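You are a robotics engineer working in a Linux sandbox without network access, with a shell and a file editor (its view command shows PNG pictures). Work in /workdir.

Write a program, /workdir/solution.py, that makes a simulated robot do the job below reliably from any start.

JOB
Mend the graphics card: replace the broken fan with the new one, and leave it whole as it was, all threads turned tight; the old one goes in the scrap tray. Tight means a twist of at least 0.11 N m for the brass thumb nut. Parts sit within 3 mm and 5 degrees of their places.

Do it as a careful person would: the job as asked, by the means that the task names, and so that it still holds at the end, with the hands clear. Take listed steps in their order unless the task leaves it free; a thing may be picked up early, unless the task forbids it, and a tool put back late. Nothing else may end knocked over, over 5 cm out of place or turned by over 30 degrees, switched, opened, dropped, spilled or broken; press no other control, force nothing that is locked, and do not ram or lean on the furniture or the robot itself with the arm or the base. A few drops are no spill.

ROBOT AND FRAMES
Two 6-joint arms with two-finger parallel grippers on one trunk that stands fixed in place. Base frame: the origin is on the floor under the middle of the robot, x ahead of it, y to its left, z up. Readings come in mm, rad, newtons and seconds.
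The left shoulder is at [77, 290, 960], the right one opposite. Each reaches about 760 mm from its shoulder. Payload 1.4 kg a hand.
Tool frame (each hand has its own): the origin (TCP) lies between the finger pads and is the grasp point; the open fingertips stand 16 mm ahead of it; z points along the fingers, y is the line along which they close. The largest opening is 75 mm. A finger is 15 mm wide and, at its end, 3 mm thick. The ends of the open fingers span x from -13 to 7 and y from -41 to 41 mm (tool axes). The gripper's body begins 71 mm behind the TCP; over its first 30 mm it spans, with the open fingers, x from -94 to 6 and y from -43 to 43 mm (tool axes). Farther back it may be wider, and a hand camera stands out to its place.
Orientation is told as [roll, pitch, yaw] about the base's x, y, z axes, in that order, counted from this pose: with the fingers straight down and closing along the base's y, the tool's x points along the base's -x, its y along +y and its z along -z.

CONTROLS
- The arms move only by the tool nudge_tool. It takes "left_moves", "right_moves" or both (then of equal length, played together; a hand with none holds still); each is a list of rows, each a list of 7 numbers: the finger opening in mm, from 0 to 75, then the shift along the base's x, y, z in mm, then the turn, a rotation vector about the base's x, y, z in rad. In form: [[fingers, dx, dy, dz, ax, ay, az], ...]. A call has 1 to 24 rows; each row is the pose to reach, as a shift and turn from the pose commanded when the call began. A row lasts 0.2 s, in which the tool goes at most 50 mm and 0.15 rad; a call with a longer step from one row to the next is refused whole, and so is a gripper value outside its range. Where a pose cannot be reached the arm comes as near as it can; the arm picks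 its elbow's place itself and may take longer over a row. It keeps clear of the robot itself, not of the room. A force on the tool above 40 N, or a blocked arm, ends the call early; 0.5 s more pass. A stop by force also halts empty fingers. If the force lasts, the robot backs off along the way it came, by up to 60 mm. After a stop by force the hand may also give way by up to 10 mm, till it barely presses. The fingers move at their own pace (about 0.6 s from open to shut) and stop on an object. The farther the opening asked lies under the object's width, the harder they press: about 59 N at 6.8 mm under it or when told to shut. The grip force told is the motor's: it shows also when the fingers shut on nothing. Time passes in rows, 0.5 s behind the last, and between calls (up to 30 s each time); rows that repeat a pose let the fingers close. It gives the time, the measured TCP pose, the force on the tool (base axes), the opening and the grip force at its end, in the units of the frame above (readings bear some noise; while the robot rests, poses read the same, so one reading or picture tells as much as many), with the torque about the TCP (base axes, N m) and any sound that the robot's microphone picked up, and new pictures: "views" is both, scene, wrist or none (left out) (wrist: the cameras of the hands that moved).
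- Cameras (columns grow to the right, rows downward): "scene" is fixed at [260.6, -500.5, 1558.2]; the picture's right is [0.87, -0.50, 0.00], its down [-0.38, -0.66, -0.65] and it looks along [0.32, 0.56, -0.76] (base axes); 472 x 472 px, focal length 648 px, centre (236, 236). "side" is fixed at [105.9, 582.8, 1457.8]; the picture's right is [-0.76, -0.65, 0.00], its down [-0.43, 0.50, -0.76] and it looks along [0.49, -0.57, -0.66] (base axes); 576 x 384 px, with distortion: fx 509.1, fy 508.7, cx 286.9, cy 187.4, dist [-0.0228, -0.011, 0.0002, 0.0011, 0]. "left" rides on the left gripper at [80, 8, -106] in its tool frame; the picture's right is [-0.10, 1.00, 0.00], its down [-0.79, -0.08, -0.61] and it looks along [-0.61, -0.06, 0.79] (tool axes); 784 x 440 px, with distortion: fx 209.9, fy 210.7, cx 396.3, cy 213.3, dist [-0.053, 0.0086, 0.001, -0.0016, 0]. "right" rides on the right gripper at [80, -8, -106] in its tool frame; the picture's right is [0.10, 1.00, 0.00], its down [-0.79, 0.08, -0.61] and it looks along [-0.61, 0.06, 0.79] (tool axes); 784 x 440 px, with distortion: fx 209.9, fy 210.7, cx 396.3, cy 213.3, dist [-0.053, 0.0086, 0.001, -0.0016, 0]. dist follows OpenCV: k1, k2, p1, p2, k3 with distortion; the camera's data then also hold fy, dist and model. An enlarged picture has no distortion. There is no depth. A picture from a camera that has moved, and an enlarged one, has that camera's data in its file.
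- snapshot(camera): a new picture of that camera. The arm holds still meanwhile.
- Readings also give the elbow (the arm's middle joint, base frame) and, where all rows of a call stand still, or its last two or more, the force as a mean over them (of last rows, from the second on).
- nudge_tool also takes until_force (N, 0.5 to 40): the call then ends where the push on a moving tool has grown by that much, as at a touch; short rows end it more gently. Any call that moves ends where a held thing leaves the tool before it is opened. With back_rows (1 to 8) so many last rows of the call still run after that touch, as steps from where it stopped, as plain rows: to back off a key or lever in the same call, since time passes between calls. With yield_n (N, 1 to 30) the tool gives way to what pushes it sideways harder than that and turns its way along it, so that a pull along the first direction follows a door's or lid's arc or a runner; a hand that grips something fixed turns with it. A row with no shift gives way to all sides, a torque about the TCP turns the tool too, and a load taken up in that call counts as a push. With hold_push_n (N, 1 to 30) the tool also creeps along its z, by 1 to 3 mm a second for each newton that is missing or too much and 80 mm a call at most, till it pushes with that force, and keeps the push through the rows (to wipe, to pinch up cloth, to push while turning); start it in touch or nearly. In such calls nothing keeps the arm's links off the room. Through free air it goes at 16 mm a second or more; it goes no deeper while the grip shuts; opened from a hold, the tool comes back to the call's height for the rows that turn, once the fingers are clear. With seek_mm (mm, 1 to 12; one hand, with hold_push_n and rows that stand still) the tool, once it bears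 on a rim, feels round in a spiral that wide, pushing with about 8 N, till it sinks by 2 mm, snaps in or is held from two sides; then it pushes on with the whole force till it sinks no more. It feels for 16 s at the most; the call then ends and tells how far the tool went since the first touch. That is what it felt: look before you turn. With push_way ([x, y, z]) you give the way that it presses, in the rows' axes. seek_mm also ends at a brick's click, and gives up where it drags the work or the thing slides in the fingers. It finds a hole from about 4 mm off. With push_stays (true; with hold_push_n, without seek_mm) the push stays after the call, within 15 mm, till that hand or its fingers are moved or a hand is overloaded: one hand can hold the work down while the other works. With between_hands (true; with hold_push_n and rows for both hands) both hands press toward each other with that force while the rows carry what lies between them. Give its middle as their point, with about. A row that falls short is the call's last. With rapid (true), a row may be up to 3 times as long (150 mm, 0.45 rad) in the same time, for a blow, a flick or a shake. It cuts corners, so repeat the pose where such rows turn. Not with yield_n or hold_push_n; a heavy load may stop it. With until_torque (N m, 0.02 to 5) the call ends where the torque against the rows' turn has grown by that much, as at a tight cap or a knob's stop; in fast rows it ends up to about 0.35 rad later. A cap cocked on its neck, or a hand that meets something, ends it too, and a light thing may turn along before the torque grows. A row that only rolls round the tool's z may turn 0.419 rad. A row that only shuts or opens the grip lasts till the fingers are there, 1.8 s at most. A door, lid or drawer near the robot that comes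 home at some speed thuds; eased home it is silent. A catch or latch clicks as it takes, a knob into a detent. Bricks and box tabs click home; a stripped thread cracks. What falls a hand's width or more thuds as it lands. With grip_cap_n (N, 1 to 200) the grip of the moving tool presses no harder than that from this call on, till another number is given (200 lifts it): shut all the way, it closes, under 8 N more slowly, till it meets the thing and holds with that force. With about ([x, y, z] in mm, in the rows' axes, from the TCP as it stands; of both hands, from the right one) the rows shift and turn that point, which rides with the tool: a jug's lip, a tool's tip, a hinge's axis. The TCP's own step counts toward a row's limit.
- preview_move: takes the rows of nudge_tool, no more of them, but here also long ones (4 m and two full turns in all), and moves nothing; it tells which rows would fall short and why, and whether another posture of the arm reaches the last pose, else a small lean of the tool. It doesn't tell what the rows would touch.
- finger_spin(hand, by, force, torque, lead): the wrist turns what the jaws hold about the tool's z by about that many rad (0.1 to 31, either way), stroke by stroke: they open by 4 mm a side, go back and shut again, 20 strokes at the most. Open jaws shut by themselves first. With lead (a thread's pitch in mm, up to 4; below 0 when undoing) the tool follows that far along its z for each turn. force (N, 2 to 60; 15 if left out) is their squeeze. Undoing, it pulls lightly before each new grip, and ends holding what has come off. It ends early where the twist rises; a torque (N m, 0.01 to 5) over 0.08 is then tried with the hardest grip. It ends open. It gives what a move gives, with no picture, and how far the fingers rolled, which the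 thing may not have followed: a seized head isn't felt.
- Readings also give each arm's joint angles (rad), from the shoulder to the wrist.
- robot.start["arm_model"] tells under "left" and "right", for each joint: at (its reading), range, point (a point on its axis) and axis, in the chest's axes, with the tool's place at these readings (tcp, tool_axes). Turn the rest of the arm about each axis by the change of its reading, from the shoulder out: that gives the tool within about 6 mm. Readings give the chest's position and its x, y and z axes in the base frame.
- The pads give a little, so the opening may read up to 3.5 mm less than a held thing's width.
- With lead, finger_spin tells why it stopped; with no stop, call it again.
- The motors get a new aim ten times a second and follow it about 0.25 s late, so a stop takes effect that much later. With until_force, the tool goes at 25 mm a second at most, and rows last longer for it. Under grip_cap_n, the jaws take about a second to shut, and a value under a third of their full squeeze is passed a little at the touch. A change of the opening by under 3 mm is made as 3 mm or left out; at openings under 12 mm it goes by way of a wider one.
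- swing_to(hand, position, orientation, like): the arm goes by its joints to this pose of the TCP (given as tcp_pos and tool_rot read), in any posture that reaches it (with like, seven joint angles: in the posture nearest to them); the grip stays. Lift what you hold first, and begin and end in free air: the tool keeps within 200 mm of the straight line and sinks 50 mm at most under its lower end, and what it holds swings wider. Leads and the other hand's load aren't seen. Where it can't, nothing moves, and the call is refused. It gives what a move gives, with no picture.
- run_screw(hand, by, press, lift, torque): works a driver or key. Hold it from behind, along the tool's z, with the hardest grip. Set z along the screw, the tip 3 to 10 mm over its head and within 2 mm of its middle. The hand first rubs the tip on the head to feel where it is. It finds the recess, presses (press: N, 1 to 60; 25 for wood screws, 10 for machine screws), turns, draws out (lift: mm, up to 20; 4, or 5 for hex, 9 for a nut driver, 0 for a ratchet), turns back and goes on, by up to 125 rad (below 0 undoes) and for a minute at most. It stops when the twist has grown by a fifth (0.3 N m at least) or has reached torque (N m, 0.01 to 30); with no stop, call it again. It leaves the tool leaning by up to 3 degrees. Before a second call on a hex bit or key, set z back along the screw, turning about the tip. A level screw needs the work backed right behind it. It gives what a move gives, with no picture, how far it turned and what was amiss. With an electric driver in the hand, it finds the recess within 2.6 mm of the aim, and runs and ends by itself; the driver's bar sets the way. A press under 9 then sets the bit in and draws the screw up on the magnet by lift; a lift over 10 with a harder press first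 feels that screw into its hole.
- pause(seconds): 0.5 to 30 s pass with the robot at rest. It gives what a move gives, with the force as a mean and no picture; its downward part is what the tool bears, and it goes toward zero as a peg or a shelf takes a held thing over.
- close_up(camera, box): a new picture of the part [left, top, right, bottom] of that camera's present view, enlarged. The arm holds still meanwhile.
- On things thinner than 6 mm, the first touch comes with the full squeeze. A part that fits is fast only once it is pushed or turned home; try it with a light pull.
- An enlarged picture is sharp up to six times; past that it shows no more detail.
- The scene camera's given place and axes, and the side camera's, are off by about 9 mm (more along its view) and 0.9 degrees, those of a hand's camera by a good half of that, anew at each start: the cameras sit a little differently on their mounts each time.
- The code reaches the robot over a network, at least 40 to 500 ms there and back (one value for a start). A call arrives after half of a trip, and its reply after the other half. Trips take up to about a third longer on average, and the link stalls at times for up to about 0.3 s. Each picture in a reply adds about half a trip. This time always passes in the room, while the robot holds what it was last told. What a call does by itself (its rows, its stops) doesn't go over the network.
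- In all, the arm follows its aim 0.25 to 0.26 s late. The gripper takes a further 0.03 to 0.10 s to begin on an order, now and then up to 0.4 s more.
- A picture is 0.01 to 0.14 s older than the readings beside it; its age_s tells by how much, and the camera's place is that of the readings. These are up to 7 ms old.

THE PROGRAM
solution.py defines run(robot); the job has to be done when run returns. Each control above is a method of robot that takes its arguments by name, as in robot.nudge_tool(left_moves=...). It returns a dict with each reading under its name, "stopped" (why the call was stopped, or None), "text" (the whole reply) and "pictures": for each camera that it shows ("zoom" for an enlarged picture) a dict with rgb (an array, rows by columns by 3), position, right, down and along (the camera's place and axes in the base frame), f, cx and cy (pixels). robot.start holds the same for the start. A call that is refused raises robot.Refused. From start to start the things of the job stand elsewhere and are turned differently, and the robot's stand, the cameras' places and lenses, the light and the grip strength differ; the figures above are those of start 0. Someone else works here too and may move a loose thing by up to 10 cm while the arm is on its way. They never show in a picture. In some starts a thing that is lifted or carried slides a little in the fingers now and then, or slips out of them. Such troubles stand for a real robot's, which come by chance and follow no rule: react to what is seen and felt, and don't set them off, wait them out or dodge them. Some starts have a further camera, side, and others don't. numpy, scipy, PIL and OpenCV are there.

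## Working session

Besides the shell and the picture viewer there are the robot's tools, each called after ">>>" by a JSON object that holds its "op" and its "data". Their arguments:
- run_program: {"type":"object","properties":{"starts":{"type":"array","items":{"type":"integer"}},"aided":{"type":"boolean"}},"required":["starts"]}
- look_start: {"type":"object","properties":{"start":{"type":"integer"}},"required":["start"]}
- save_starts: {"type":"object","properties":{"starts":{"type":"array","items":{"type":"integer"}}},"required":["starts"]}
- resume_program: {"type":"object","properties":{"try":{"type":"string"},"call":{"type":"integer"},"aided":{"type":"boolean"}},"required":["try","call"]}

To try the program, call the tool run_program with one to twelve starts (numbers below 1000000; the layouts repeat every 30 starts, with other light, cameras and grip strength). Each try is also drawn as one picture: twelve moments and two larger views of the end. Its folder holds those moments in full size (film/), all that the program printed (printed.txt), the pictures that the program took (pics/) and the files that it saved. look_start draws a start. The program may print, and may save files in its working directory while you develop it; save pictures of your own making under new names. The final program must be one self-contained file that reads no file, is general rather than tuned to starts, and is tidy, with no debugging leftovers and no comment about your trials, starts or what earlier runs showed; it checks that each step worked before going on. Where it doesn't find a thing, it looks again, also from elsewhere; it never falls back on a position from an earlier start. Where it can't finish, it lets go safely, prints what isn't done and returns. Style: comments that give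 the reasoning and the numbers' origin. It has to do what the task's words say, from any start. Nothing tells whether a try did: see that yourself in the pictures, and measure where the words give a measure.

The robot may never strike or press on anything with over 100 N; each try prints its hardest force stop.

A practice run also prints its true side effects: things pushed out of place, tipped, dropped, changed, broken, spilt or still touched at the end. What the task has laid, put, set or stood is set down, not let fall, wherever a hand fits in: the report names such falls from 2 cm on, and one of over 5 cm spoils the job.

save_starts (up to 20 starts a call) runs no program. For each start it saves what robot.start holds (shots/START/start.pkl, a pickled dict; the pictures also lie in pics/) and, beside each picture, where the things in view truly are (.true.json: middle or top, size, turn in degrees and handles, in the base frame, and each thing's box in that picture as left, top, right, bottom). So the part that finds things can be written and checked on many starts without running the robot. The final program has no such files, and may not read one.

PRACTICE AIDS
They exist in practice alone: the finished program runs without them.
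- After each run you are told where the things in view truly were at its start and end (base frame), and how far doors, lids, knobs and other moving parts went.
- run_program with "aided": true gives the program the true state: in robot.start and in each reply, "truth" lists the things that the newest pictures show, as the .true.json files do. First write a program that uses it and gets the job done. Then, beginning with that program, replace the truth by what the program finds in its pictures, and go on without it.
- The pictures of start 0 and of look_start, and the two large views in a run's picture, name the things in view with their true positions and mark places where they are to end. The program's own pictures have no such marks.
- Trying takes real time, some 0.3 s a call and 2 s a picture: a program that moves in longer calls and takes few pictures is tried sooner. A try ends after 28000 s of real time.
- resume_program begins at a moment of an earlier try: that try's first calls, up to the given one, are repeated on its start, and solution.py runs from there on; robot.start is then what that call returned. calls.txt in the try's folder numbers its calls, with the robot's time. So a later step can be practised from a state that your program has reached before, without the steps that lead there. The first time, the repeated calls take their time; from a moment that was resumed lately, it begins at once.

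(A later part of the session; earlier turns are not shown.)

>>> {"op": "run_program", "data": {"starts": [150,151,152,153,154,155,156,157,158,159,160,161], "aided": true}}

```text
start 150: the program ran to its end; ended at 1076 s after 544 calls; force stops 0; side effects: none; picture: runs/036_start150/film.png
truly, at the start (base frame, mm): graphics card middle [445.0, 84.0, 760.0], turned -44.0 degrees; blue fan middle [433.0, 99.0, 764.0], turned -44.0 degrees; new fan middle [358.0, -89.0, 745.0], turned -90.0 degrees; fan shroud middle [453.0, 80.0, 763.0], turned -44.0 degrees; brass thumb nut middle [405.0, 126.0, 780.0], turned -44.0 degrees; brass thumb nut middle [502.0, 33.0, 780.0], turned -44.0 degrees; broken fan middle [474.0, 60.0, 764.0], turned -44.0 degrees; scrap tray top [570.0, -150.0, 744.0], turned -90.0 degrees; scrap tray middle [570.0, -150.0, 753.0], turned -90.0 degrees
truly, at the end (base frame, mm): graphics card middle [447.0, 85.0, 760.0], turned -43.0 degrees; blue fan middle [436.0, 100.0, 764.0], turned -43.0 degrees; new fan middle [477.0, 62.0, 764.0], turned -43.0 degrees; fan shroud middle [455.0, 82.0, 763.0], turned -43.0 degrees; brass thumb nut middle [407.0, 127.0, 780.0], turned 17.0 degrees; brass thumb nut middle [505.0, 35.0, 780.0], turned 151.0 degrees; broken fan middle [574.0, -150.0, 749.0], turned -150.0 degrees; scrap tray top [570.0, -150.0, 744.0], turned -90.0 degrees; scrap tray middle [570.0, -150.0, 753.0], turned -90.0 degrees
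The fan is replaced, both nuts are tight, and the broken fan is in the scrap tray.
calls 544 sim 1076.2 real 1655

start 151: the program ran to its end; ended at 1377 s after 841 calls; force stops 0; side effects: none; picture: runs/036_start151/film.png
truly, at the start (base frame, mm): graphics card middle [318.0, 313.0, 760.0], turned -112.0 degrees; blue fan middle [327.0, 330.0, 764.0], turned -112.0 degrees; new fan middle [471.0, 153.0, 745.0], turned 18.0 degrees; fan shroud middle [317.0, 304.0, 763.0], turned -112.0 degrees; brass thumb nut middle [342.0, 366.0, 780.0], turned -112.0 degrees; brass thumb nut middle [292.0, 242.0, 780.0], turned -112.0 degrees; broken fan middle [307.0, 278.0, 764.0], turned -112.0 degrees; scrap tray top [278.0, 51.0, 744.0], turned 89.0 degrees; scrap tray middle [278.0, 51.0, 753.0], turned 89.0 degrees; leaflet middle [706.0, 304.0, 873.0], turned -84.0 degrees
truly, at the end (base frame, mm): graphics card middle [324.0, 299.0, 760.0], turned 68.0 degrees; blue fan middle [314.0, 283.0, 764.0], turned 68.0 degrees; new fan middle [335.0, 334.0, 764.0], turned -112.0 degrees; fan shroud middle [324.0, 308.0, 763.0], turned 68.0 degrees; brass thumb nut middle [299.0, 246.0, 780.0], turned 82.0 degrees; brass thumb nut middle [349.0, 370.0, 780.0], turned 45.0 degrees; broken fan middle [276.0, 49.0, 749.0], turned 121.0 degrees; scrap tray top [278.0, 51.0, 744.0], turned 89.0 degrees; scrap tray middle [278.0, 51.0, 753.0], turned 89.0 degrees; leaflet middle [706.0, 304.0, 873.0], turned -84.0 degrees
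Trying to screw on the thumb nut by the bracket: the thumb nut by the bracket does not go onto its pins.
Trying to screw on the thumb nut by the bracket: the thumb nut by the bracket does not go onto its pins.
The fan is replaced, both nuts are tight, and the broken fan is in the scrap tray.
calls 841 sim 1376.4 real 2275

start 152: the program ran to its end; ended at 1217 s after 541 calls; force stops 0; side effects: none; picture: runs/036_start152/film.png
truly, at the start (base frame, mm): graphics card middle [467.0, 124.0, 760.0], turned -96.0 degrees; blue fan middle [472.0, 143.0, 764.0], turned -96.0 degrees; new fan middle [621.0, -97.0, 745.0], turned 156.0 degrees; fan shroud middle [469.0, 115.0, 763.0], turned -96.0 degrees; brass thumb nut middle [477.0, 182.0, 780.0], turned -96.0 degrees; brass thumb nut middle [462.0, 48.0, 780.0], turned -96.0 degrees; broken fan middle [467.0, 87.0, 764.0], turned -96.0 degrees; scrap tray top [440.0, -205.0, 744.0], turned -64.0 degrees; scrap tray middle [440.0, -205.0, 753.0], turned -64.0 degrees
truly, at the end (base frame, mm): graphics card middle [461.0, 118.0, 760.0], turned -98.0 degrees; blue fan middle [467.0, 136.0, 764.0], turned -98.0 degrees; new fan middle [460.0, 81.0, 764.0], turned 82.0 degrees; fan shroud middle [464.0, 108.0, 763.0], turned -98.0 degrees; brass thumb nut middle [472.0, 175.0, 780.0], turned -26.0 degrees; brass thumb nut middle [454.0, 42.0, 780.0], turned -131.0 degrees; broken fan middle [451.0, -194.0, 749.0], turned -150.0 degrees; scrap tray top [440.0, -205.0, 744.0], turned -64.0 degrees; scrap tray middle [440.0, -205.0, 753.0], turned -64.0 degrees
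Trying to bring the card within reach: the left arm stopped: stopped in row 5 (left hand): the held thing left the tool; the commanded pose is now the measured one.
The fan is replaced, both nuts are tight, and the broken fan is in the scrap tray.
calls 541 sim 1216.6 real 1830

start 153: the program ran to its end; ended at 1033 s after 496 calls; force stops 0; side effects: none; picture: runs/036_start153/film.png
truly, at the start (base frame, mm): graphics card middle [416.0, 100.0, 760.0], turned -112.0 degrees; blue fan middle [425.0, 117.0, 764.0], turned -112.0 degrees; new fan middle [490.0, -119.0, 745.0], turned -160.0 degrees; fan shroud middle [415.0, 91.0, 763.0], turned -112.0 degrees; brass thumb nut middle [440.0, 153.0, 780.0], turned -112.0 degrees; brass thumb nut middle [390.0, 29.0, 780.0], turned -112.0 degrees; broken fan middle [405.0, 65.0, 764.0], turned -112.0 degrees; scrap tray top [630.0, -22.0, 744.0], turned -41.0 degrees; leaflet middle [620.0, 385.0, 873.0], turned -60.0 degrees; scrap tray middle [630.0, -22.0, 753.0], turned -41.0 degrees
truly, at the end (base frame, mm): graphics card middle [416.0, 93.0, 760.0], turned -115.0 degrees; blue fan middle [427.0, 109.0, 764.0], turned -115.0 degrees; new fan middle [404.0, 58.0, 764.0], turned 155.0 degrees; fan shroud middle [416.0, 84.0, 763.0], turned -115.0 degrees; brass thumb nut middle [444.0, 145.0, 780.0], turned -46.0 degrees; brass thumb nut middle [387.0, 24.0, 780.0], turned -139.0 degrees; broken fan middle [630.0, -21.0, 749.0], turned -151.0 degrees; scrap tray top [630.0, -22.0, 744.0], turned -41.0 degrees; leaflet middle [620.0, 385.0, 873.0], turned -60.0 degrees
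The fan is replaced, both nuts are tight, and the broken fan is in the scrap tray.
calls 496 sim 1032.8 real 1626

start 154: the program ran to its end; ended at 1261 s after 659 calls; force stops 0; side effects: none; picture: runs/036_start154/film.png
truly, at the start (base frame, mm): graphics card middle [466.0, 129.0, 760.0], turned -45.0 degrees; blue fan middle [454.0, 144.0, 764.0], turned -45.0 degrees; new fan middle [634.0, 106.0, 745.0], turned 177.0 degrees; fan shroud middle [474.0, 125.0, 763.0], turned -45.0 degrees; brass thumb nut middle [426.0, 172.0, 780.0], turned -45.0 degrees; brass thumb nut middle [522.0, 78.0, 780.0], turned -45.0 degrees; broken fan middle [494.0, 105.0, 764.0], turned -45.0 degrees; scrap tray top [438.0, -153.0, 744.0], turned 23.0 degrees; scrap tray middle [438.0, -153.0, 753.0], turned 23.0 degrees
truly, at the end (base frame, mm): graphics card middle [479.0, 127.0, 760.0], turned -45.0 degrees; blue fan middle [468.0, 143.0, 764.0], turned -45.0 degrees; new fan middle [507.0, 104.0, 764.0], turned 135.0 degrees; fan shroud middle [488.0, 124.0, 763.0], turned -45.0 degrees; brass thumb nut middle [440.0, 171.0, 780.0], turned 26.0 degrees; brass thumb nut middle [534.0, 76.0, 780.0], turned -61.0 degrees; broken fan middle [441.0, -152.0, 749.0], turned -147.0 degrees; scrap tray top [438.0, -153.0, 744.0], turned 23.0 degrees; scrap tray middle [438.0, -153.0, 753.0], turned 23.0 degrees
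Trying to fit the shroud: the shroud has moved.
The fan is replaced, both nuts are tight, and the broken fan is in the scrap tray.
calls 659 sim 1260.9 real 1949

start 155: the program ran to its end; ended at 1507 s after 673 calls; force stops 0; side effects: none; picture: runs/036_start155/film.png
truly, at the start (base frame, mm): graphics card middle [555.0, 151.0, 760.0], turned -131.0 degrees; blue fan middle [570.0, 163.0, 764.0], turned -131.0 degrees; new fan middle [525.0, -223.0, 745.0], turned 167.0 degrees; fan shroud middle [552.0, 142.0, 763.0], turned -131.0 degrees; brass thumb nut middle [595.0, 193.0, 780.0], turned -131.0 degrees; brass thumb nut middle [508.0, 91.0, 780.0], turned -131.0 degrees; broken fan middle [534.0, 121.0, 764.0], turned -131.0 degrees; scrap tray top [670.0, -150.0, 744.0], turned -90.0 degrees
truly, at the end (base frame, mm): graphics card middle [538.0, 147.0, 760.0], turned -132.0 degrees; blue fan middle [554.0, 159.0, 764.0], turned -132.0 degrees; new fan middle [516.0, 118.0, 764.0], turned 138.0 degrees; fan shroud middle [535.0, 137.0, 763.0], turned -132.0 degrees; brass thumb nut middle [580.0, 188.0, 780.0], turned -68.0 degrees; brass thumb nut middle [489.0, 89.0, 780.0], turned -116.0 degrees; broken fan middle [671.0, -148.0, 749.0], turned -90.0 degrees; scrap tray top [670.0, -150.0, 744.0], turned -90.0 degrees
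The fan is replaced, both nuts are tight, and the broken fan is in the scrap tray.
calls 673 sim 1507.0 real 2072

start 156: the program ran to its end; ended at 1124 s after 542 calls; force stops 0; side effects: none; picture: runs/036_start156/film.png
truly, at the start (base frame, mm): graphics card middle [447.0, 171.0, 760.0], turned -130.0 degrees; blue fan middle [462.0, 183.0, 764.0], turned -130.0 degrees; new fan middle [596.0, 174.0, 745.0], turned -16.0 degrees; fan shroud middle [444.0, 162.0, 763.0], turned -130.0 degrees; brass thumb nut middle [487.0, 213.0, 780.0], turned -130.0 degrees; brass thumb nut middle [401.0, 111.0, 780.0], turned -130.0 degrees; broken fan middle [426.0, 141.0, 764.0], turned -130.0 degrees; scrap tray top [558.0, -62.0, 744.0], turned -63.0 degrees; scrap tray middle [558.0, -62.0, 753.0], turned -63.0 degrees
truly, at the end (base frame, mm): graphics card middle [445.0, 157.0, 760.0], turned 49.0 degrees; blue fan middle [430.0, 145.0, 764.0], turned 49.0 degrees; new fan middle [467.0, 187.0, 764.0], turned -131.0 degrees; fan shroud middle [448.0, 166.0, 763.0], turned 49.0 degrees; brass thumb nut middle [405.0, 115.0, 780.0], turned 62.0 degrees; brass thumb nut middle [492.0, 216.0, 780.0], turned 20.0 degrees; broken fan middle [571.0, -56.0, 749.0], turned -149.0 degrees; scrap tray top [559.0, -64.0, 744.0], turned -63.0 degrees
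The fan is replaced, both nuts are tight, and the broken fan is in the scrap tray.
calls 542 sim 1123.7 real 1777

start 157: the program ran to its end; ended at 1151 s after 607 calls; force stops 0; side effects: none; picture: runs/036_start157/film.png
truly, at the start (base frame, mm): graphics card middle [496.0, 115.0, 760.0], turned -70.0 degrees; blue fan middle [492.0, 134.0, 764.0], turned -70.0 degrees; new fan middle [327.0, 146.0, 745.0], turned 122.0 degrees; fan shroud middle [502.0, 108.0, 763.0], turned -70.0 degrees; brass thumb nut middle [478.0, 171.0, 780.0], turned -70.0 degrees; brass thumb nut middle [525.0, 45.0, 780.0], turned -70.0 degrees; broken fan middle [511.0, 82.0, 764.0], turned -70.0 degrees; scrap tray top [374.0, -131.0, 744.0], turned 13.0 degrees; scrap tray middle [374.0, -131.0, 753.0], turned 13.0 degrees; leaflet middle [731.0, 196.0, 873.0], turned -84.0 degrees
truly, at the end (base frame, mm): graphics card middle [503.0, 114.0, 760.0], turned -70.0 degrees; blue fan middle [500.0, 133.0, 764.0], turned -70.0 degrees; new fan middle [519.0, 81.0, 764.0], turned 110.0 degrees; fan shroud middle [510.0, 107.0, 763.0], turned -70.0 degrees; brass thumb nut middle [486.0, 170.0, 780.0], turned -49.0 degrees; brass thumb nut middle [532.0, 44.0, 780.0], turned -56.0 degrees; broken fan middle [383.0, -135.0, 749.0], turned -147.0 degrees; scrap tray top [378.0, -137.0, 744.0], turned 13.0 degrees; scrap tray middle [378.0, -137.0, 753.0], turned 13.0 degrees
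The fan is replaced, both nuts are tight, and the broken fan is in the scrap tray.
calls 607 sim 1150.8 real 1745

start 158: the program ran to its end; ended at 1807 s after 1530 calls; force stops 0; side effects: none; picture: runs/036_start158/film.png
truly, at the start (base frame, mm): graphics card middle [437.0, 266.0, 760.0], turned -148.0 degrees; blue fan middle [455.0, 274.0, 764.0], turned -148.0 degrees; new fan middle [385.0, 103.0, 745.0], turned 176.0 degrees; fan shroud middle [431.0, 259.0, 763.0], turned -148.0 degrees; brass thumb nut middle [488.0, 294.0, 780.0], turned -148.0 degrees; brass thumb nut middle [374.0, 223.0, 780.0], turned -148.0 degrees; broken fan middle [407.0, 244.0, 764.0], turned -148.0 degrees; scrap tray top [564.0, 50.0, 744.0], turned 168.0 degrees; scrap tray middle [564.0, 50.0, 753.0], turned 168.0 degrees
truly, at the end (base frame, mm): graphics card middle [448.0, 254.0, 760.0], turned -157.0 degrees; blue fan middle [467.0, 259.0, 764.0], turned -157.0 degrees; new fan middle [416.0, 236.0, 764.0], turned -157.0 degrees; fan shroud middle [442.0, 247.0, 763.0], turned -157.0 degrees; brass thumb nut middle [465.0, 370.0, 748.0], turned -157.0 degrees; brass thumb nut middle [380.0, 221.0, 780.0], turned 128.0 degrees; broken fan middle [568.0, 48.0, 749.0], turned 150.0 degrees; scrap tray top [564.0, 50.0, 744.0], turned 168.0 degrees
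Trying to screw on the thumb nut by the bracket: the thumb nut by the bracket does not go onto its pins.
Trying to screw on the thumb nut by the bracket: the thumb nut by the bracket does not go onto its pins.
Trying to screw on the thumb nut by the bracket: the thumb nut by the bracket does not go onto its pins.
Trying to screw on the thumb nut by the bracket: the thumb nut by the bracket does not go onto its pins.
Trying to screw on the thumb nut by the bracket: the thumb nut by the bracket does not go onto its pins.
Trying to screw on the thumb nut by the bracket: the thumb nut by the bracket does not go onto its pins.
Trying to screw on the thumb nut by the bracket: the thumb nut by the bracket does not go onto its pins.
Trying to screw on the thumb nut by the bracket: the thumb nut by the bracket does not go onto its pins.
Not done: screw on the thumb nut by the bracket; put the card back; take the hands clear
calls 1530 sim 1806.9 real 3317

start 159: the program ran to its end; ended at 1901 s after 1278 calls; force stops 0; side effects: none; picture: runs/036_start159/film.png
truly, at the start (base frame, mm): graphics card middle [461.0, 43.0, 760.0], turned -105.0 degrees; blue fan middle [469.0, 60.0, 764.0], turned -105.0 degrees; new fan middle [300.0, 151.0, 745.0], turned -157.0 degrees; fan shroud middle [462.0, 33.0, 763.0], turned -105.0 degrees; brass thumb nut middle [480.0, 98.0, 780.0], turned -105.0 degrees; brass thumb nut middle [444.0, -31.0, 780.0], turned -105.0 degrees; broken fan middle [455.0, 6.0, 764.0], turned -105.0 degrees; scrap tray top [651.0, -57.0, 744.0], turned -45.0 degrees; leaflet middle [600.0, 364.0, 873.0], turned -38.0 degrees
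truly, at the end (base frame, mm): graphics card middle [402.0, 87.0, 760.0], turned -107.0 degrees; blue fan middle [411.0, 104.0, 764.0], turned -107.0 degrees; new fan middle [395.0, 51.0, 764.0], turned 163.0 degrees; fan shroud middle [403.0, 79.0, 763.0], turned -107.0 degrees; brass thumb nut middle [430.0, 245.0, 748.0], turned -78.0 degrees; brass thumb nut middle [383.0, 14.0, 780.0], turned -93.0 degrees; broken fan middle [653.0, -56.0, 749.0], turned -152.0 degrees; scrap tray top [651.0, -57.0, 744.0], turned -45.0 degrees; leaflet middle [600.0, 364.0, 873.0], turned -38.0 degrees
Trying to screw on the thumb nut by the bracket: the thumb nut by the bracket does not go onto its pins.
Trying to screw on the thumb nut by the bracket: the thumb nut by the bracket does not go onto its pins.
Trying to screw on the thumb nut by the bracket: the thumb nut by the bracket does not go onto its pins.
Trying to screw on the thumb nut by the bracket: the thumb nut by the bracket does not go onto its pins.
Trying to screw on the thumb nut by the bracket: the thumb nut by the bracket does not go onto its pins.
Trying to screw on the thumb nut by the bracket: the thumb nut by the bracket does not go onto its pins.
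Trying to screw on the thumb nut by the bracket: the thumb nut by the bracket does not go onto its pins.
Trying to screw on the thumb nut by the bracket: the thumb nut by the bracket does not go onto its pins.
Not done: screw on the thumb nut by the bracket; put the card back; take the hands clear
calls 1278 sim 1901.0 real 3313

start 160: the program ran to its end; ended at 1100 s after 564 calls; force stops 0; side effects: none; picture: runs/036_start160/film.png
truly, at the start (base frame, mm): graphics card middle [544.0, 103.0, 760.0], turned -67.0 degrees; blue fan middle [539.0, 122.0, 764.0], turned -67.0 degrees; new fan middle [365.0, -101.0, 745.0], turned 7.0 degrees; fan shroud middle [550.0, 96.0, 763.0], turned -67.0 degrees; brass thumb nut middle [523.0, 157.0, 780.0], turned -67.0 degrees; brass thumb nut middle [577.0, 34.0, 780.0], turned -67.0 degrees; broken fan middle [561.0, 70.0, 764.0], turned -67.0 degrees; scrap tray top [570.0, -150.0, 744.0], turned -90.0 degrees; scrap tray middle [570.0, -150.0, 753.0], turned -90.0 degrees
truly, at the end (base frame, mm): graphics card middle [533.0, 110.0, 760.0], turned -67.0 degrees; blue fan middle [529.0, 128.0, 764.0], turned -67.0 degrees; new fan middle [550.0, 77.0, 764.0], turned 113.0 degrees; fan shroud middle [540.0, 103.0, 763.0], turned -67.0 degrees; brass thumb nut middle [513.0, 165.0, 780.0], turned -2.0 degrees; brass thumb nut middle [565.0, 41.0, 780.0], turned -84.0 degrees; broken fan middle [574.0, -156.0, 749.0], turned -148.0 degrees; scrap tray top [574.0, -156.0, 744.0], turned -90.0 degrees; scrap tray middle [574.0, -156.0, 753.0], turned -90.0 degrees
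The fan is replaced, both nuts are tight, and the broken fan is in the scrap tray.
calls 564 sim 1099.5 real 1648

start 161: the program ran to its end; ended at 1078 s after 572 calls; force stops 0; side effects: none; picture: runs/036_start161/film.png
truly, at the start (base frame, mm): graphics card middle [534.0, 263.0, 760.0], turned -155.0 degrees; blue fan middle [552.0, 268.0, 764.0], turned -155.0 degrees; new fan middle [543.0, 55.0, 745.0], turned 121.0 degrees; fan shroud middle [527.0, 257.0, 763.0], turned -155.0 degrees; brass thumb nut middle [588.0, 284.0, 780.0], turned -155.0 degrees; brass thumb nut middle [466.0, 229.0, 780.0], turned -155.0 degrees; broken fan middle [502.0, 245.0, 764.0], turned -155.0 degrees; scrap tray top [423.0, -82.0, 744.0], turned -67.0 degrees; scrap tray middle [423.0, -82.0, 753.0], turned -67.0 degrees
truly, at the end (base frame, mm): graphics card middle [539.0, 260.0, 760.0], turned -156.0 degrees; blue fan middle [558.0, 265.0, 764.0], turned -156.0 degrees; new fan middle [507.0, 242.0, 764.0], turned -156.0 degrees; fan shroud middle [532.0, 253.0, 763.0], turned -156.0 degrees; brass thumb nut middle [593.0, 282.0, 780.0], turned -96.0 degrees; brass thumb nut middle [471.0, 226.0, 780.0], turned -179.0 degrees; broken fan middle [421.0, -82.0, 749.0], turned 120.0 degrees; scrap tray top [423.0, -82.0, 744.0], turned -67.0 degrees; scrap tray middle [423.0, -82.0, 753.0], turned -67.0 degrees
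Trying to fit the shroud: the shroud is not where it was.
The fan is replaced, both nuts are tight, and the broken fan is in the scrap tray.
calls 572 sim 1077.5 real 1740
```

```bash
cd /workdir && cat dev/hooks.py; cat seg.sh f.sh; grep -n "==\|STEP\|step" runs/036_start158/trace.txt | head -40
```

```text
# ---- development hooks
import pickle, time, zlib, base64, io, traceback
LOG=[]; TRUTH={}; CK={}; BASE=[0]; VERB=1
np.set_printoptions(suppress=True,linewidth=200,precision=2)
def show(six): return (np.array(six)*[1,1,1,57.3,57.3,57.3]).round(1)
def now(): return LOG and next((l[2]['time_s'] for l in LOG[::-1] if 'time_s' in l[2]),0)
def P(*a): print(f'[{BASE[0]+len(LOG)} {now()}]',*a,file=TRACE,flush=True)
TRACE=open('trace.txt','w')
_call=Link.call
def _logged(self,name,**kw):
    t0=time.time(); o=_call(self,name,**kw); kw['real']=(t0,time.time())
    slim=dict(o); slim['pictures']={n:{k:v for k,v in p.items() if k!='rgb'} for n,p in (o.get('pictures') or {}).items()}
    LOG.append((name,kw,slim))
    for t in o.get('truth') or []:
        if 'centre' in t: TRUTH.setdefault(t['name'],{})[BASE[0]+len(LOG)]=TRUTH.get(t['name'],{}).get(BASE[0]+len(LOG),[])+[t]
    ex=[l for l in o['text'].split('\n') if name!='close_up' and name!='snapshot' and not l.startswith(('left_','right_','chest','time','left joints allow','right joints allow'))]
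    if o.get('stopped') or ex: P('   reply',o.get('stopped'),ex)
    return o
Link.call=_logged
def truth(thing):
    n={'card':'fan shroud' if JOB[0].card.shroud.fitted else 'graphics card','shroud':'fan shroud'}.get(thing.name,'brass thumb nut' if isinstance(thing,Nut) else thing.name)
    d=TRUTH.get(n); 
    if not d: return ''
    k=max(d); return f'truth@{k} '+' '.join(str([*[int(x) for x in t['centre']],int(t['yaw']),t['tilt']]) for t in d[k])
def pshow(p): return np.r_[p[:3,3],yaw_of(p)/DEG,tilt_of(p)/DEG].round(1)
_view=HandCamera.view
def _view2(self,reply):
    v=_view(self,reply); LOG[-1][1].update(pose=v.pose,X=self.seat,gap=self.arm.gap,tool=self.arm.pose,fits=[]); v.log=LOG[-1][1]; return v
HandCamera.view=_view2
_search=search
def search(view,model,guesses,spread,span,step,keep=3):
    t=time.time(); f=_search(view,model,guesses,spread,span,step,keep); th=model.__self__
    ok=th.recognised(f,.45 if span<10 else .55); mid=guesses[len(guesses)//2] if len(guesses)>5 else guesses[0]
    P(f'     fit {th.name[-12:]} span {span} n {f.count}/{f.shown.sum()} {f.share:.2f}','' if ok else 'FAIL',show(untwist(inv(mid)@f.pose)),f'{time.time()-t:.1f}s')
    if hasattr(view,'log'): view.log['fits'].append(dict(name=th.name,pose=f.pose,guess=mid,edges=f.edges.points,agreed=f.agreed,shown=f.shown,ok=ok,fitted=[p.fitted for p in JOB[0].card.parts]))
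    return f
def wrap_(cls,name,before=None,after=None):
    f=getattr(cls,name)
    def g(self,*a,**k):
        if before: before(self,*a,**k)
        r=f(self,*a,**k)
        if after: after(self,r,*a,**k)
        return r
    setattr(cls,name,g)
def state(a): return f"F {a.reading('contact_force')} T {a.reading('wrist_torque')} gap {a.gap} lead {np.degrees(a.lead).round(1)}"
wrap_(HandCamera,'calibrate',after=lambda s,r:P('  hand-eye',s.name,r,show(untwist(inv(s.seat_as_told)@s.seat))))
wrap_(Bench,'scan',after=lambda s,r,c,v,t:P('  scan',c.name,t.name,r,pshow(t.pose) if r else '',truth(t)))
wrap_(Bench,'note',after=lambda s,r,a,t,f:P('   saw',t.name,pshow(t.pose),'learnt' if a.landmark is t else '',truth(t)))
wrap_(Bench,'pick',before=lambda s,a,t,g:P('  pick',a.side,t.name,'lean',round(tilt_of(g@DOWN)/DEG),'roll',round(a.chain.roll(t.pose@g),2),'stretch',round(a.chain.stretch(t.pose@g),3),'strain',round(s.strain(a,t.pose@g,t))),after=lambda s,r,a,t,g:P('  picked',pshow(a.pose@t.in_hand),state(a)))
wrap_(Bench,'set_down',before=lambda s,a,g:P('  set_down',a.side,a.held.name,pshow(g)))
wrap_(Bench,'let_go',before=lambda s,a:P('  let_go',pshow(a.pose@a.held.in_hand),state(a)))
wrap_(Bench,'travel',after=lambda s,r,a,g,o=None:P('   travelled',a.side,g[:3,3].round(),'miss',show(gap_between(g,a.pose))))
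wrap_(Arm,'settle',after=lambda s,r,g,sl,p=(0,0,0),*a,**k:P('   settle',r,show(gap_between(g@at(*p),s.pose@at(*p)))))
wrap_(Repair,'take_hold',after=lambda s,r,n,*a:P('   rise pred',round(n.rise,2),'stud',(s.card.pose@n.seat)[:2,3].round(1),'yaw',pshow(s.card.pose)[3:],'cd',s.counter_drag.round(1),truth(n)))
wrap_(Repair,'note_shroud_seat',after=lambda s,r:P('  shroud seat',show(untwist(s.card.shroud.seat))))
wrap_(Repair,'lifts_off',after=lambda s,r,n:P('  lifts_off',r))
wrap_(Arm,'dip',before=lambda s,d:setattr(s,'p0',s.pose),after=lambda s,r,d:P('   dip',show(gap_between(s.pose,s.p0)),'slant',s.slant((0,0,20))))
wrap_(Repair,'turn_nut',after=lambda s,r,*a,**k:P('   turned',np.array([*a[1:],*k.values()]),'rise',round(a[0].rise,2),'roll',round(s.left.chain.roll(s.left.pose),2),state(s.left)))
wrap_(Repair,'look_on_card',after=lambda s,r,p:(s.left.held or not isinstance(p,Nut)) and P('   on card',p.name[-12:],show(untwist(inv(s.card.pose@p.seat)@r)),truth(p)))
JOB=[None]
class _P(pickle.Pickler):
    def persistent_id(self,o):
        if isinstance(o,type) and globals().get(o.__name__) is o: return ('class',o.__name__)
        if o is JOB[0].left.link.robot: return ('robot',0)
        if isinstance(o,np.ndarray) and o.shape[:2] in((440,784),(443,784),(472,472),(384,576)): return ('none',0)
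def checkpoint(name):
    b=io.BytesIO(); _P(b).dump(JOB[0]); CK[BASE[0]+len(LOG)]=(name,zlib.compress(b.getvalue())); P('CHECKPOINT',name)
def restore(text,robot):
    class U(pickle.Unpickler):
        def persistent_load(self,p): return {'class':lambda:globals()[p[1]],'robot':lambda:robot,'none':lambda:None}[p[0]]()
    return U(io.BytesIO(zlib.decompress(base64.b64decode(text)))).load()
def save(): pickle.dump(LOG,open('log.pkl','wb')); pickle.dump(CK,open('ck.pkl','wb'))
_attempt=Repair.attempt; SKIP=[None]; STOP=[None]; _print=print
class Enough(BaseException): pass
def _attempt2(self,name,step):
    if SKIP[0] and SKIP[0]!=name: return True
    SKIP[0]=None; checkpoint(name)
    if STOP[0] and STOP[0] in name: raise Enough()
    def traced():
        try: step()
        except Trouble as w: P('TROUBLE',w); raise
    return _attempt(self,name,traced)
Repair.attempt=_attempt2
_init=Repair.__init__; RESUME=[None]
def _init2(self,robot):
    if RESUME[0]:
        BASE[0],SKIP[0],text=RESUME[0]; self.__dict__.update(restore(text,robot).__dict__); self.left.link.readings=robot.start if 'left_tcp_pos' in robot.start else self.left.link.readings
    else: _init(self,robot)
    JOB[0]=self
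Repair.__init__=_init2
_run=run
def run(robot):
    t=time.time()
    try: _run(robot)
    except Enough: pass
    except Exception: traceback.print_exc(file=TRACE); print(traceback.format_exc()[-900:])
    finally: save(); print('calls',len(LOG),'sim',now(),'real',round(time.time()-t))
#!/bin/bash
awk -F'[][ ]' -v a=$2 -v b=$3 '$2>=a && $2<=b' /workdir/runs/$1/trace.txt | grep -v "${4:-settle}" | sed 's/ lead .*//' | cut -c1-${5:-160}
#!/bin/bash
grep -v "fit \|travelled\|settle" runs/$1/trace.txt | cut -c1-${2:-165}
```

```bash
cd /workdir && cat src/15_things.py
```

```text
# ---------------------------------------------------------------- the things
# A thing's frame lies in the middle of its top, z up. The card's frame is that of its shroud,
# with x from the bracket towards the broken fan. The sizes were measured by fitting each
# outline to close-ups from several sides, and hold to about 0.1 mm.

TABLE = 740.0    # nominal; what it is off by goes into each arm's calibration
STUD_X, STUD_TOP = 67.0, 8.0
FAN_X, FAN_Z, PEG_TOP = 27.95, -3.2, -5.5


class Thing:
    """What is known of a thing. Each kind also gives:

    low, high: the corners of its bounding box;
    width, opening, depth: how wide it is between the pads, how far they open to take it, and how
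        far down its sides they go;
    clear: how far above its seat on the card it is just off its pins;
    edges(eye): the edges that show from a place in its frame;
    tint(red, green, blue): whether a colour is its own. These are the logarithms that
        Ground.colours gives, and the bounds lie between its colour and those around it.
    """
    period = 2 * np.pi     # the turn after which it looks the same
    ways = 2               # from so many sides the fingers can take it
    mark = (0, 0, 0)       # the middle of its tell-tale colour
    patch = 40             # how wide that colour spreads
    balance = 0            # the x of its centre of mass
    level_within = 0.07    # how far from level it may be found, unless it has fallen
    tips = ()              # turns (rotation vectors) in which it may lie after a fall
    look_alikes = ()       # other poses that share much of its outline
    berth = 0              # how far other things must keep off it, even where room is short
    cants = (0,)           # how far the hand may tip sideways to reach it

    def __init__(self, name):
        self.name = name
        self.pose = None      # where it was last seen,
        self.seen_by = None   # with which camera,
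        self.missing = False  # and whether it has since failed to be there
        self.seat = None      # its place in the card's frame, if it belongs to the card
        self.fitted = False   # whether it sits there
        self.in_hand = None   # its pose in the tool's frame, while it is held

    @property
    def height(self):
        return -self.low[2]

    @property
    def middle(self):
        return np.array([0, 0, -self.height / 2])

    @property
    def leeway(self):
        """How far its tilt may differ from the last one seen."""
        return self.level_within if self.pose is None or abs(self.pose[2, 2]) > 0.9 else 0.1

    def tipped(self, vector):
        """A turn about its middle."""
        return at(*self.middle) @ frame(rot(vector)) @ at(*-self.middle)

    def put(self, pose):
        self.pose, self.missing = pose, False

    def lying(self, x, y, yaw):
        return at(x, y, TABLE + self.height, yaw)

    def body(self, margin=0):
        return corners(np.subtract(self.low, margin), np.add(self.high, margin))

    def underside(self, margin=0):
        """Points at most 12 mm apart all over its bottom."""
        ticks = [np.linspace(a - margin, b + margin, int((b - a + 2 * margin) / 12) + 2)
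                 for a, b in zip(self.low[:2], self.high[:2])]
        return np.array([[x, y, self.low[2]] for x in ticks[0] for y in ticks[1]])

    def distance(self, points):
        """How far points (base frame) lie outside it, seen from above."""
        local = apply(inv(level(self.pose @ at(*self.middle))), points)[..., :2]
        return np.linalg.norm(local - np.clip(local, self.low[:2], self.high[:2]), axis=-1)

    def grip(self, yaw, lean):
        """The tool's pose in this thing's frame. The hand leans back towards its camera to reach
        farther; it then also takes the thing nearer its edge, and the tip's lower corner, 5.5 mm
        off its middle, keeps the same depth."""
        tip = at(-17 * lean, 0, 5.5 * np.sin(lean) - self.depth)
        return at(self.balance, yaw=yaw) @ tip @ frame(rot([0, -lean, 0])) @ at(z=FINGER_TIP) @ DOWN

    def covers(self, view, pose):
        """The pixels that it takes up at this pose (camera frame)."""
        return view.area(apply(pose, self.body()), convex=True)

    def recognised(self, fit, share):
        return fit.share >= share and fit.count >= min(50, 0.3 * len(fit.edges.points))


def both_ends_agree(fit):
    """An outline that lies one fan hole off still meets half of its edges, but all at one end."""
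    ends = fit.edges.points[:, 0] < 0, fit.edges.points[:, 0] >= 0
    return all(fit.agreed[end].sum() > 0.35 * fit.shown[end].sum() - 3 for end in ends)


class Fan(Thing):
    low, high, period, ways = (-25, -25, -10), (25, 25, 0), np.pi / 2, 4
    width, opening = 50, 68
    tips = [angle * DEG * axis for axis in np.eye(3)[:2] for angle in (15, -15, 30, -30, 45, -45)]
    clear = PEG_TOP - FAN_Z + 10
    holes = joined(ring([x, y, 0], 2.3, -1, GREY, 10) for x in (-20, 20) for y in (-20, 20))
    label = ring([0, 0, -0.55], 7.18, 1, RED, 32)  # white on the blue hub
    blades, wall = ring([0, 0, 0], 23.47, 1, BLUE, 48), ring([0, 0, 0], 23.47, -1, RED, 24)

    @property
    def depth(self):
        return 6 if self.fitted else 8  # on the card, the fingers must not catch the wider heat sink

    def face(self, eye):
        """Behind the bore's near rim the eye sees bright blades, under the far one a dark wall."""
        near = np.sum((eye - self.blades.points) * self.blades.darker, 1) > 0.3 * eye[2]
        far = np.sum((eye - self.wall.points) * self.wall.darker, 1) > 0
        return self.holes + self.label + self.blades[near] + self.wall[far]

    def edges(self, eye):
        """The face, and as much of the dark frame's outline as has a light ground behind it."""
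        far, near = box_sides(eye, 25, 25, 4, -1, RED, 3.0)
        if self.in_hand is not None:
            return self.face(eye) + far
        return self.face(eye) + far + near.moved(at(z=-9.7))

    @staticmethod
    def tint(red, green, blue):
        return blue - red > 0.35


class BrokenFan(Fan):
    label = Fan.label[:0]  # its own is beige on beige
    blades, wall = ring([0, 0, 0], 23.47, 1, RED, 48), ring([0, 0, 0], 23.47, -1, GREY, 48)

    @staticmethod
    def tint(red, green, blue):
        return (red - blue > 0.45) & (red - green < 0.55) & (green - blue < 0.7)


class Shroud(Thing):
    low, high, period, patch = (-79, -29.5, -19), (79, 29.5, 0), np.pi, 110
    width, opening, depth = 59, 75, 12
    tips = Fan.tips[:8]  # it is too long to tip far lengthwise
    clear = STUD_TOP + 2.4  # the thickness of its top
    holes = [ring([x, 0, 0], 22.5, -1, RED, 64) for x in (-FAN_X, FAN_X)]
    look_alikes = at(-2 * FAN_X), at(2 * FAN_X)
    cants = np.array([0, 4, -4, 8, -8, 12, -12]) * DEG  # each degree gains 4 mm; the higher pad keeps 6 mm of hold

    def edges(self, eye):
        # Where a wall faces the eye, the rim is white on white.
        return box_sides(eye, 79, 29.5, 5, 1, RED)[0] + joined(self.holes)

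    def recognised(self, fit, share):
        return super().recognised(fit, share) and both_ends_agree(fit)

    def covers(self, view, pose):
        area = super().covers(view, pose)
        for hole in self.holes:
            top, under = (view.area(apply(pose @ at(z=z), hole.points)) for z in (0, -2.5))
            area *= 1 - top * under
        return area

    @staticmethod
    def tint(red, green, blue):
        return (green > 0.25) & (red - blue > 0.1)


class Nut(Thing):
    low, high, patch, period, ways = (-8, -8, -16), (8, 8, 0), 16, 0, 8
    width, opening, depth = 15.8, 34, 10
    clear, level_within, berth = STUD_TOP, 0.003, 25
    pitch, thread = 0.8, 4.7   # it leaves its thread so far above the shroud, still on the stud
    rise = 0.0                 # how far above the shroud it stands while it is on its stud

    def edges(self, eye):
        """Its outline: bright or dark, brass has less blue and more red in it than its ground.
        The knurls' mean radius is 7.9 mm and the plain collar's 7.6 mm."""
        ground = (-0.6, 0, 1)
        towards = np.arctan2(eye[1], eye[0])
        half = np.arccos(min(1, 7.8 / np.hypot(eye[0], eye[1])))
        edges = (ring([0, 0, -15.56], 7.6, -1, ground, 30, towards, half)
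                 + ring([0, 0, -1.2], 7.9, -1, ground, 30, towards + np.pi, np.pi - half))
        for angle in (towards - half, towards + half):
            out = np.array([np.cos(angle), np.sin(angle), 0])
            edges += segment(7.6 * out - [0, 0, 15], 7.6 * out - [0, 0, 10], -out, ground, 1.5)
            edges += segment(7.9 * out - [0, 0, 8], 7.9 * out - [0, 0, 2], -out, ground, 1.5)
        return edges

    @staticmethod
    def tint(red, green, blue):
        return (green - blue > 0.7) & (red - green < 0.75)


class Tray(Thing):
    # It measures 120 x 110, but is easily seen a quarter turn off, so room is kept for a square.
    low, high, period, patch = (-60, -60, -26), (60, 60, 0), np.pi, 100
    floor, mark = -22, (0, 0, -18)

    def edges(self, eye):
        far, near = box_sides(eye, 60, 55, 12, -1, (-1, 1, 0), 3.0)
        return far + near.moved(at(z=-25))

    @staticmethod
    def tint(red, green, blue):
        return red - green > 0.75


def card_board():
    """The green board and its gold contacts, told from the mat by hue, since they mirror the
    lamps and may be darker or brighter than it."""
    z, green, gold = -27.9, (0, -1, 1), (-1, 0, 1)
    return joined([segment([-95, 36.1, z], [80, 36.1, z], [0, -1, 0], green, 4),
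                   segment([31, -33.1, z], [80, -33.1, z], [0, 1, 0], green, 4),
                   segment([-95, -33.1, z], [-61, -33.1, z], [0, 1, 0], green, 4),
                   segment([82.25, -31, z], [82.25, 34, z], [-1, 0, 0], green, 3),
                   segment([-43, -35.5, z], [27, -35.5, z], [0, 1, 0], RED, 3),
                   segment([-43, -40.65, z], [27, -40.65, z], [0, 1, 0], gold, 3),
                   segment([-57.6, -36.5, z], [-57.6, -40, z], [1, 0, 0], gold, 1),
                   segment([27.0, -36.5, z], [27.0, -40, z], [-1, 0, 0], gold, 1)])


def card_metal():
    """The ends of the heat sink's 18 fins and the three sockets behind the bracket."""
    fins = [Edges([[s * 76.2, y, -13] for y in np.linspace(-25.85, 25.85, 18)], [0, 1, 0], [s, 0, 0], RED)
            for s in (1, -1)]
    sockets = [segment([-88.2, y - 6, -21.2], [-88.2, y + 6, -21.2], [1, 0, 0], RED)
               + joined(segment([-97, y + 8 * s, -21.2], [-89, y + 8 * s, -21.2], [0, s, 0], RED) for s in (1, -1))
               for y in (-20.2, 1.9, 23.95)]
    return joined(fins + sockets)


class Card(Thing):
    """The card, with those of its parts that are fitted. It is found by its good, blue fan."""
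    low, high = (-102, -42, -32), (84, 38, 16)
    opening, balance, cants = 75, -5, Shroud.cants
    mark, tint = (-FAN_X, 0, FAN_Z), staticmethod(Fan.tint)
    board, metal = card_board(), card_metal()
    look_alikes = (*Shroud.look_alikes, *(at(2 * k * FAN_X, yaw=np.pi) for k in (-1, 0, 1)))

    def __init__(self):
        super().__init__("card")
        self.shroud, self.old_fan, self.new_fan = Shroud("shroud"), BrokenFan("broken fan"), Fan("new fan")
        self.nuts = [Nut("thumb nut at the card's end"), Nut("thumb nut by the bracket")]
        self.parts = [self.shroud, self.old_fan, self.new_fan, *self.nuts]
        seats = [at(), at(FAN_X, 0, FAN_Z), at(FAN_X, 0, FAN_Z), at(STUD_X, 0, 16), at(-STUD_X, 0, 16)]
        for part, seat in zip(self.parts, seats):
            part.seat, part.fitted = seat, part is not self.new_fan

    @property
    def width(self):
        """It is taken by its shroud, or else by its heat sink."""
        return Shroud.width if self.shroud.fitted else 52.5

    @property
    def depth(self):
        return 14 if self.shroud.fitted else 22

    def recognised(self, fit, share):
        return super().recognised(fit, share) and (not self.shroud.fitted or both_ends_agree(fit))

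    def put(self, pose):
        super().put(pose)
        for part in self.parts:
            if part.fitted:
                part.put(pose @ part.seat)

    def round_shroud(self, eye):
        """What shows of the card itself while its shroud is on."""
        seen = ~blocked(eye, self.board.points, Shroud.low, Shroud.high)
        return self.board[seen] + Fan.label.moved(at(*self.mark))

    def edges(self, eye):
        if self.shroud.fitted:
            return self.shroud.edges(eye).moved(self.shroud.seat) + self.round_shroud(eye)
        base = self.board + self.metal
        hidden = (blocked(eye, base.points, (-75, -26, -28), (75, 26, -13.2))
                  | blocked(eye, base.points, (-53, -25, -13), (53, 25, FAN_Z)))
        fans = [(fan, fan.seat) for fan in (self.old_fan, self.new_fan) if fan.fitted]
        fans.append((self.new_fan, at(*self.mark)))  # the good fan looks like the new one
        return base[~hidden] + joined(fan.face(eye - seat[:3, 3]).moved(seat) for fan, seat in fans)
```

```bash
cd /workdir && grep -n "CHECKPOINT\|TROUBLE" runs/036_start158/trace.txt | cut -c1-140; echo; awk '/CHECKPOINT put the card back/{f=1} f' runs/036_start156/trace.txt | cut -c1-170 | head -40; echo;  awk '/CHECKPOINT put the card back/{f=1} f' runs/036_start151/trace.txt | cut -c1-170 | head -20
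```

```text
1:[0 []] CHECKPOINT find the card, the new fan and the tray
22:[19 27.4] CHECKPOINT bring the card within reach
32:[26 41.9] CHECKPOINT take off the thumb nut at the card's end
93:[94 203.0] CHECKPOINT take off the thumb nut by the bracket
154:[162 364.7] CHECKPOINT take off the shroud
170:[179 392.0] CHECKPOINT put the broken fan in the scrap tray
191:[199 422.3] CHECKPOINT fit the new fan
231:[230 458.4] CHECKPOINT fit the shroud
280:[262 495.2] CHECKPOINT screw on the thumb nut at the card's end
385:[371 697.6] CHECKPOINT screw on the thumb nut by the bracket
555:[498 819.8] TROUBLE the thumb nut by the bracket does not go onto its pins
729:[639 955.9] TROUBLE the thumb nut by the bracket does not go onto its pins
899:[763 1079.3] TROUBLE the thumb nut by the bracket does not go onto its pins
1089:[907 1217.1] TROUBLE the thumb nut by the bracket does not go onto its pins
1299:[1068 1365.1] TROUBLE the thumb nut by the bracket does not go onto its pins
1473:[1196 1490.1] TROUBLE the thumb nut by the bracket does not go onto its pins
1675:[1353 1634.3] TROUBLE the thumb nut by the bracket does not go onto its pins
1889:[1522 1787.7] TROUBLE the thumb nut by the bracket does not go onto its pins

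[505 1042.8] CHECKPOINT put the card back
[507 1049.5]    travelled left [ 350.  300. 1000.] miss [ 0.9  0.1 -0.5  0.1  0.2 -0.3]
[509 1049.5]      fit card span 20.0 n 290/362 0.80  [ 0.6 -4.7 -0.2  0.7  0.7  0.5] 0.6s
[509 1049.5]   scan left card True [443.6 163.8 772.   49.4   0. ] truth@509 [447, 163, 763, -131, 0]
[509 1049.5]   pick left card lean 0 roll 1.21 stretch 0.788 strain 6
[510 1058.0]    travelled left [440. 160. 834.] miss [-0.8  0.6  0.1  0.2  0.3 -0.4]
[511 1058.0]      fit card span 7.5 n 312/411 0.76  [-1.   0.4  0.1 -0.2  0.2 -0.1] 0.1s
[511 1058.0]    saw card [442.8 163.3 772.1  49.3   0.3] learnt truth@511 [447, 163, 763, -131, 0]
[513 1060.3]      fit card span 7.5 n 310/409 0.76  [-0.3  0.2 -0.1 -0.1 -0.   0.1] 0.1s
[513 1060.3]    saw card [442.5 163.2 772.   49.4   0.3] learnt truth@513 [447, 163, 763, -131, 0]
[513 1060.3]    settle 0 [-1.6 -0.1 -0.5  0.2  0.3  0.3]
[515 1063.0]      fit card span 7.5 n 283/391 0.72  [ 0.3 -0.2 -0.   0.2 -0.1  0.1] 0.1s
[515 1063.0]    saw card [442.9 163.3 772.   49.5   0. ] learnt truth@515 [447, 163, 763, -131, 0]
[516 1064.4]    settle 1 [-0.  -0.4  0.7  0.4  0.3  0.2]
[518 1069.3]   picked [435.7 165.3 780.8  49.5   2.1] F [-0.3, 0.5, -9.2] T [-0.17, -0.01, 0.02] gap 58.5 lead [ 0.1 -3.6 -1.3  1.1 -0.1  0.1]
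[518 1069.3]   set_down left card [415. 100. 772.  60.   0.]
[519 1072.0]    travelled left [413.  96. 803.] miss [ 7.3 -2.4 12.7 -1.4 -1.2  0.3]
[520 1072.0]      fit card span 4.5 n 265/324 0.82  [ 0.2  0.2  0.5  0.  -0.1 -0. ] 0.0s
[521 1076.1]   let_go [411.7 104.3 772.2  60.1   1.3] F [-0.7, 0.8, 8.0] T [0.06, -0.27, 0.1] gap 58.5 lead [ 0.1  1.6  0.9 -2.9 -0.7 -0. ]
[523 1079.9]   pick left card lean 0 roll -1.57 stretch 0.752 strain 10
[525 1089.0]    travelled left [409. 100. 834.] miss [ 0.5  0.9  1.6 -0.1 -0.2  0.3]
[526 1089.0]      fit card span 7.5 n 350/452 0.77  [ 0.5  1.7  1.1 -0.3  0.1  0.2] 0.1s
[526 1089.0]    saw card [410.3 105.6 772.9  60.3   0.2] learnt truth@526 [415, 106, 763, -120, 0]
[528 1091.3]      fit card span 7.5 n 368/432 0.85  [ 1.3 -0.6 -0.4 -0.7 -0.   0.1] 0.1s
[528 1091.3]    saw card [411.2 106.6 772.4  60.3   0.8] learnt truth@528 [415, 106, 763, -120, 0]
[528 1091.3]    settle 0 [ 0.7  1.2 -0.2 -0.3 -0.6 -0.3]
[530 1094.1]      fit card span 7.5 n 306/418 0.73  [-0.4  0.1 -0.   0.9  0.1 -0.1] 0.1s
[530 1094.1]    saw card [410.9 106.3 772.3  60.2   0.2] learnt truth@530 [415, 106, 763, -120, 0]
[533 1097.4]    settle 3 [-0.4 -0.1  0.1  0.7  0.2  0. ]
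[535 1102.3]   picked [402.5 110.7 782.3  60.2   2.4] F [1.0, 0.2, -9.1] T [0.0, -0.09, 0.0] gap 58.5 lead [-0.  -3.1 -1.6  0.9  0.6  0.1]
[535 1102.3]   set_down left card [ 445.   162.8  772.  -129.9    0. ]
[537 1110.4]    travelled left [448. 167. 804.] miss [ 2.9 -4.9 17.9 -1.4 -1.2 -0.6]
[538 1110.4]      fit card span 4.5 n 249/357 0.70  [ 0.3 -0.6  0.5 -0.1 -0.1  0. ] 0.0s
[539 1114.7]   let_go [ 444.1  163.3  770.9 -130.9    0.1] F [0.4, 2.2, 4.9] T [-0.34, 0.32, -0.02] gap 58.5 lead [ 0.7  1.6  0.7 -1.4 -0.4  0.4]
[541 1118.5] CHECKPOINT take the hands clear
[542 1123.7]    travelled left [270. 360. 950.] miss [ 0.6  0.3  1.3  0.1 -0.   0. ]

[801 1299.1] CHECKPOINT put the card back
[803 1306.2]    travelled left [ 350.  300. 1000.] miss [-2.6 -0.6 -0.3 -0.2  0.2  0.3]
[805 1306.2]      fit card span 20.0 n 235/294 0.80  [ 2.1 -1.6  0.6 -0.1  1.   0.4] 0.4s
[805 1306.2]   scan left card True [427.7 315.1 772.   19.6   0. ] truth@805 [428, 319, 763, -159, 0]
[805 1306.2]   pick left card lean 0 roll 0.3 stretch 0.753 strain 0
[806 1312.7]    travelled left [423. 313. 834.] miss [-1.2  0.3  2.7  0.1  0.1 -0.1]
[807 1312.7]      fit card span 7.5 n 286/458 0.62  [-3.7  3.7  0.6 -0.1  0.1 -0.1] 0.1s
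[807 1312.7]    saw card [422.9 317.4 772.6  19.5   0.2] learnt truth@807 [428, 319, 763, -159, 0]
[809 1314.9]      fit card span 7.5 n 320/429 0.75  [ 0.5 -0.5 -0.3  2.9  0.2  0.1] 0.1s
[809 1314.9]    saw card [423.6 317.1 772.2  19.6   2.8]  truth@809 [428, 319, 763, -159, 0]
[811 1317.0]    settle 2 [ 1.8 -1.2  0.5 -0.2 -0.5 -0.2]
[813 1319.2]      fit card span 7.5 n 305/428 0.71  [-0.6 -1.1 -0.6 -0.2 -0.1 -0.2] 0.1s
[813 1319.2]    saw card [423.4 315.9 771.6  19.4   2.6]  truth@813 [428, 319, 763, -159, 0]
[816 1322.1]    settle 3 [-0.5  0.3 -0.  -0.  -0.2 -0.2]
[818 1326.9]   picked [420.5 315.7 783.8  19.4   3.1] F [0.2, 0.0, -9.8] T [-0.03, -0.01, -0.01] gap 58.8 lead [ 0.1 -3.2 -1.2  1.8 -0.   0.1]
[818 1326.9]   set_down left card [385. 295. 772. -90.   0.]
[819 1332.2]    travelled left [385. 300. 804.] miss [ 5.3  2.8 10.4  1.  -1.9  0.4]
[820 1332.2]      fit card span 4.5 n 237/356 0.67  [-0.6  0.2  0.7 -0.3  0.1  0. ] 0.0s
[821 1336.0]   let_go [379.5 294.4 773.2 -89.7   1.1] F [-2.4, 0.0, 7.8] T [-0.22, -0.24, -0.14] gap 58.8 lead [ 0.2  2.2  0.6 -3.   0.9  0.3]
[823 1339.7]   pick left card lean 0 roll 1.58 stretch 0.593 strain 10
```

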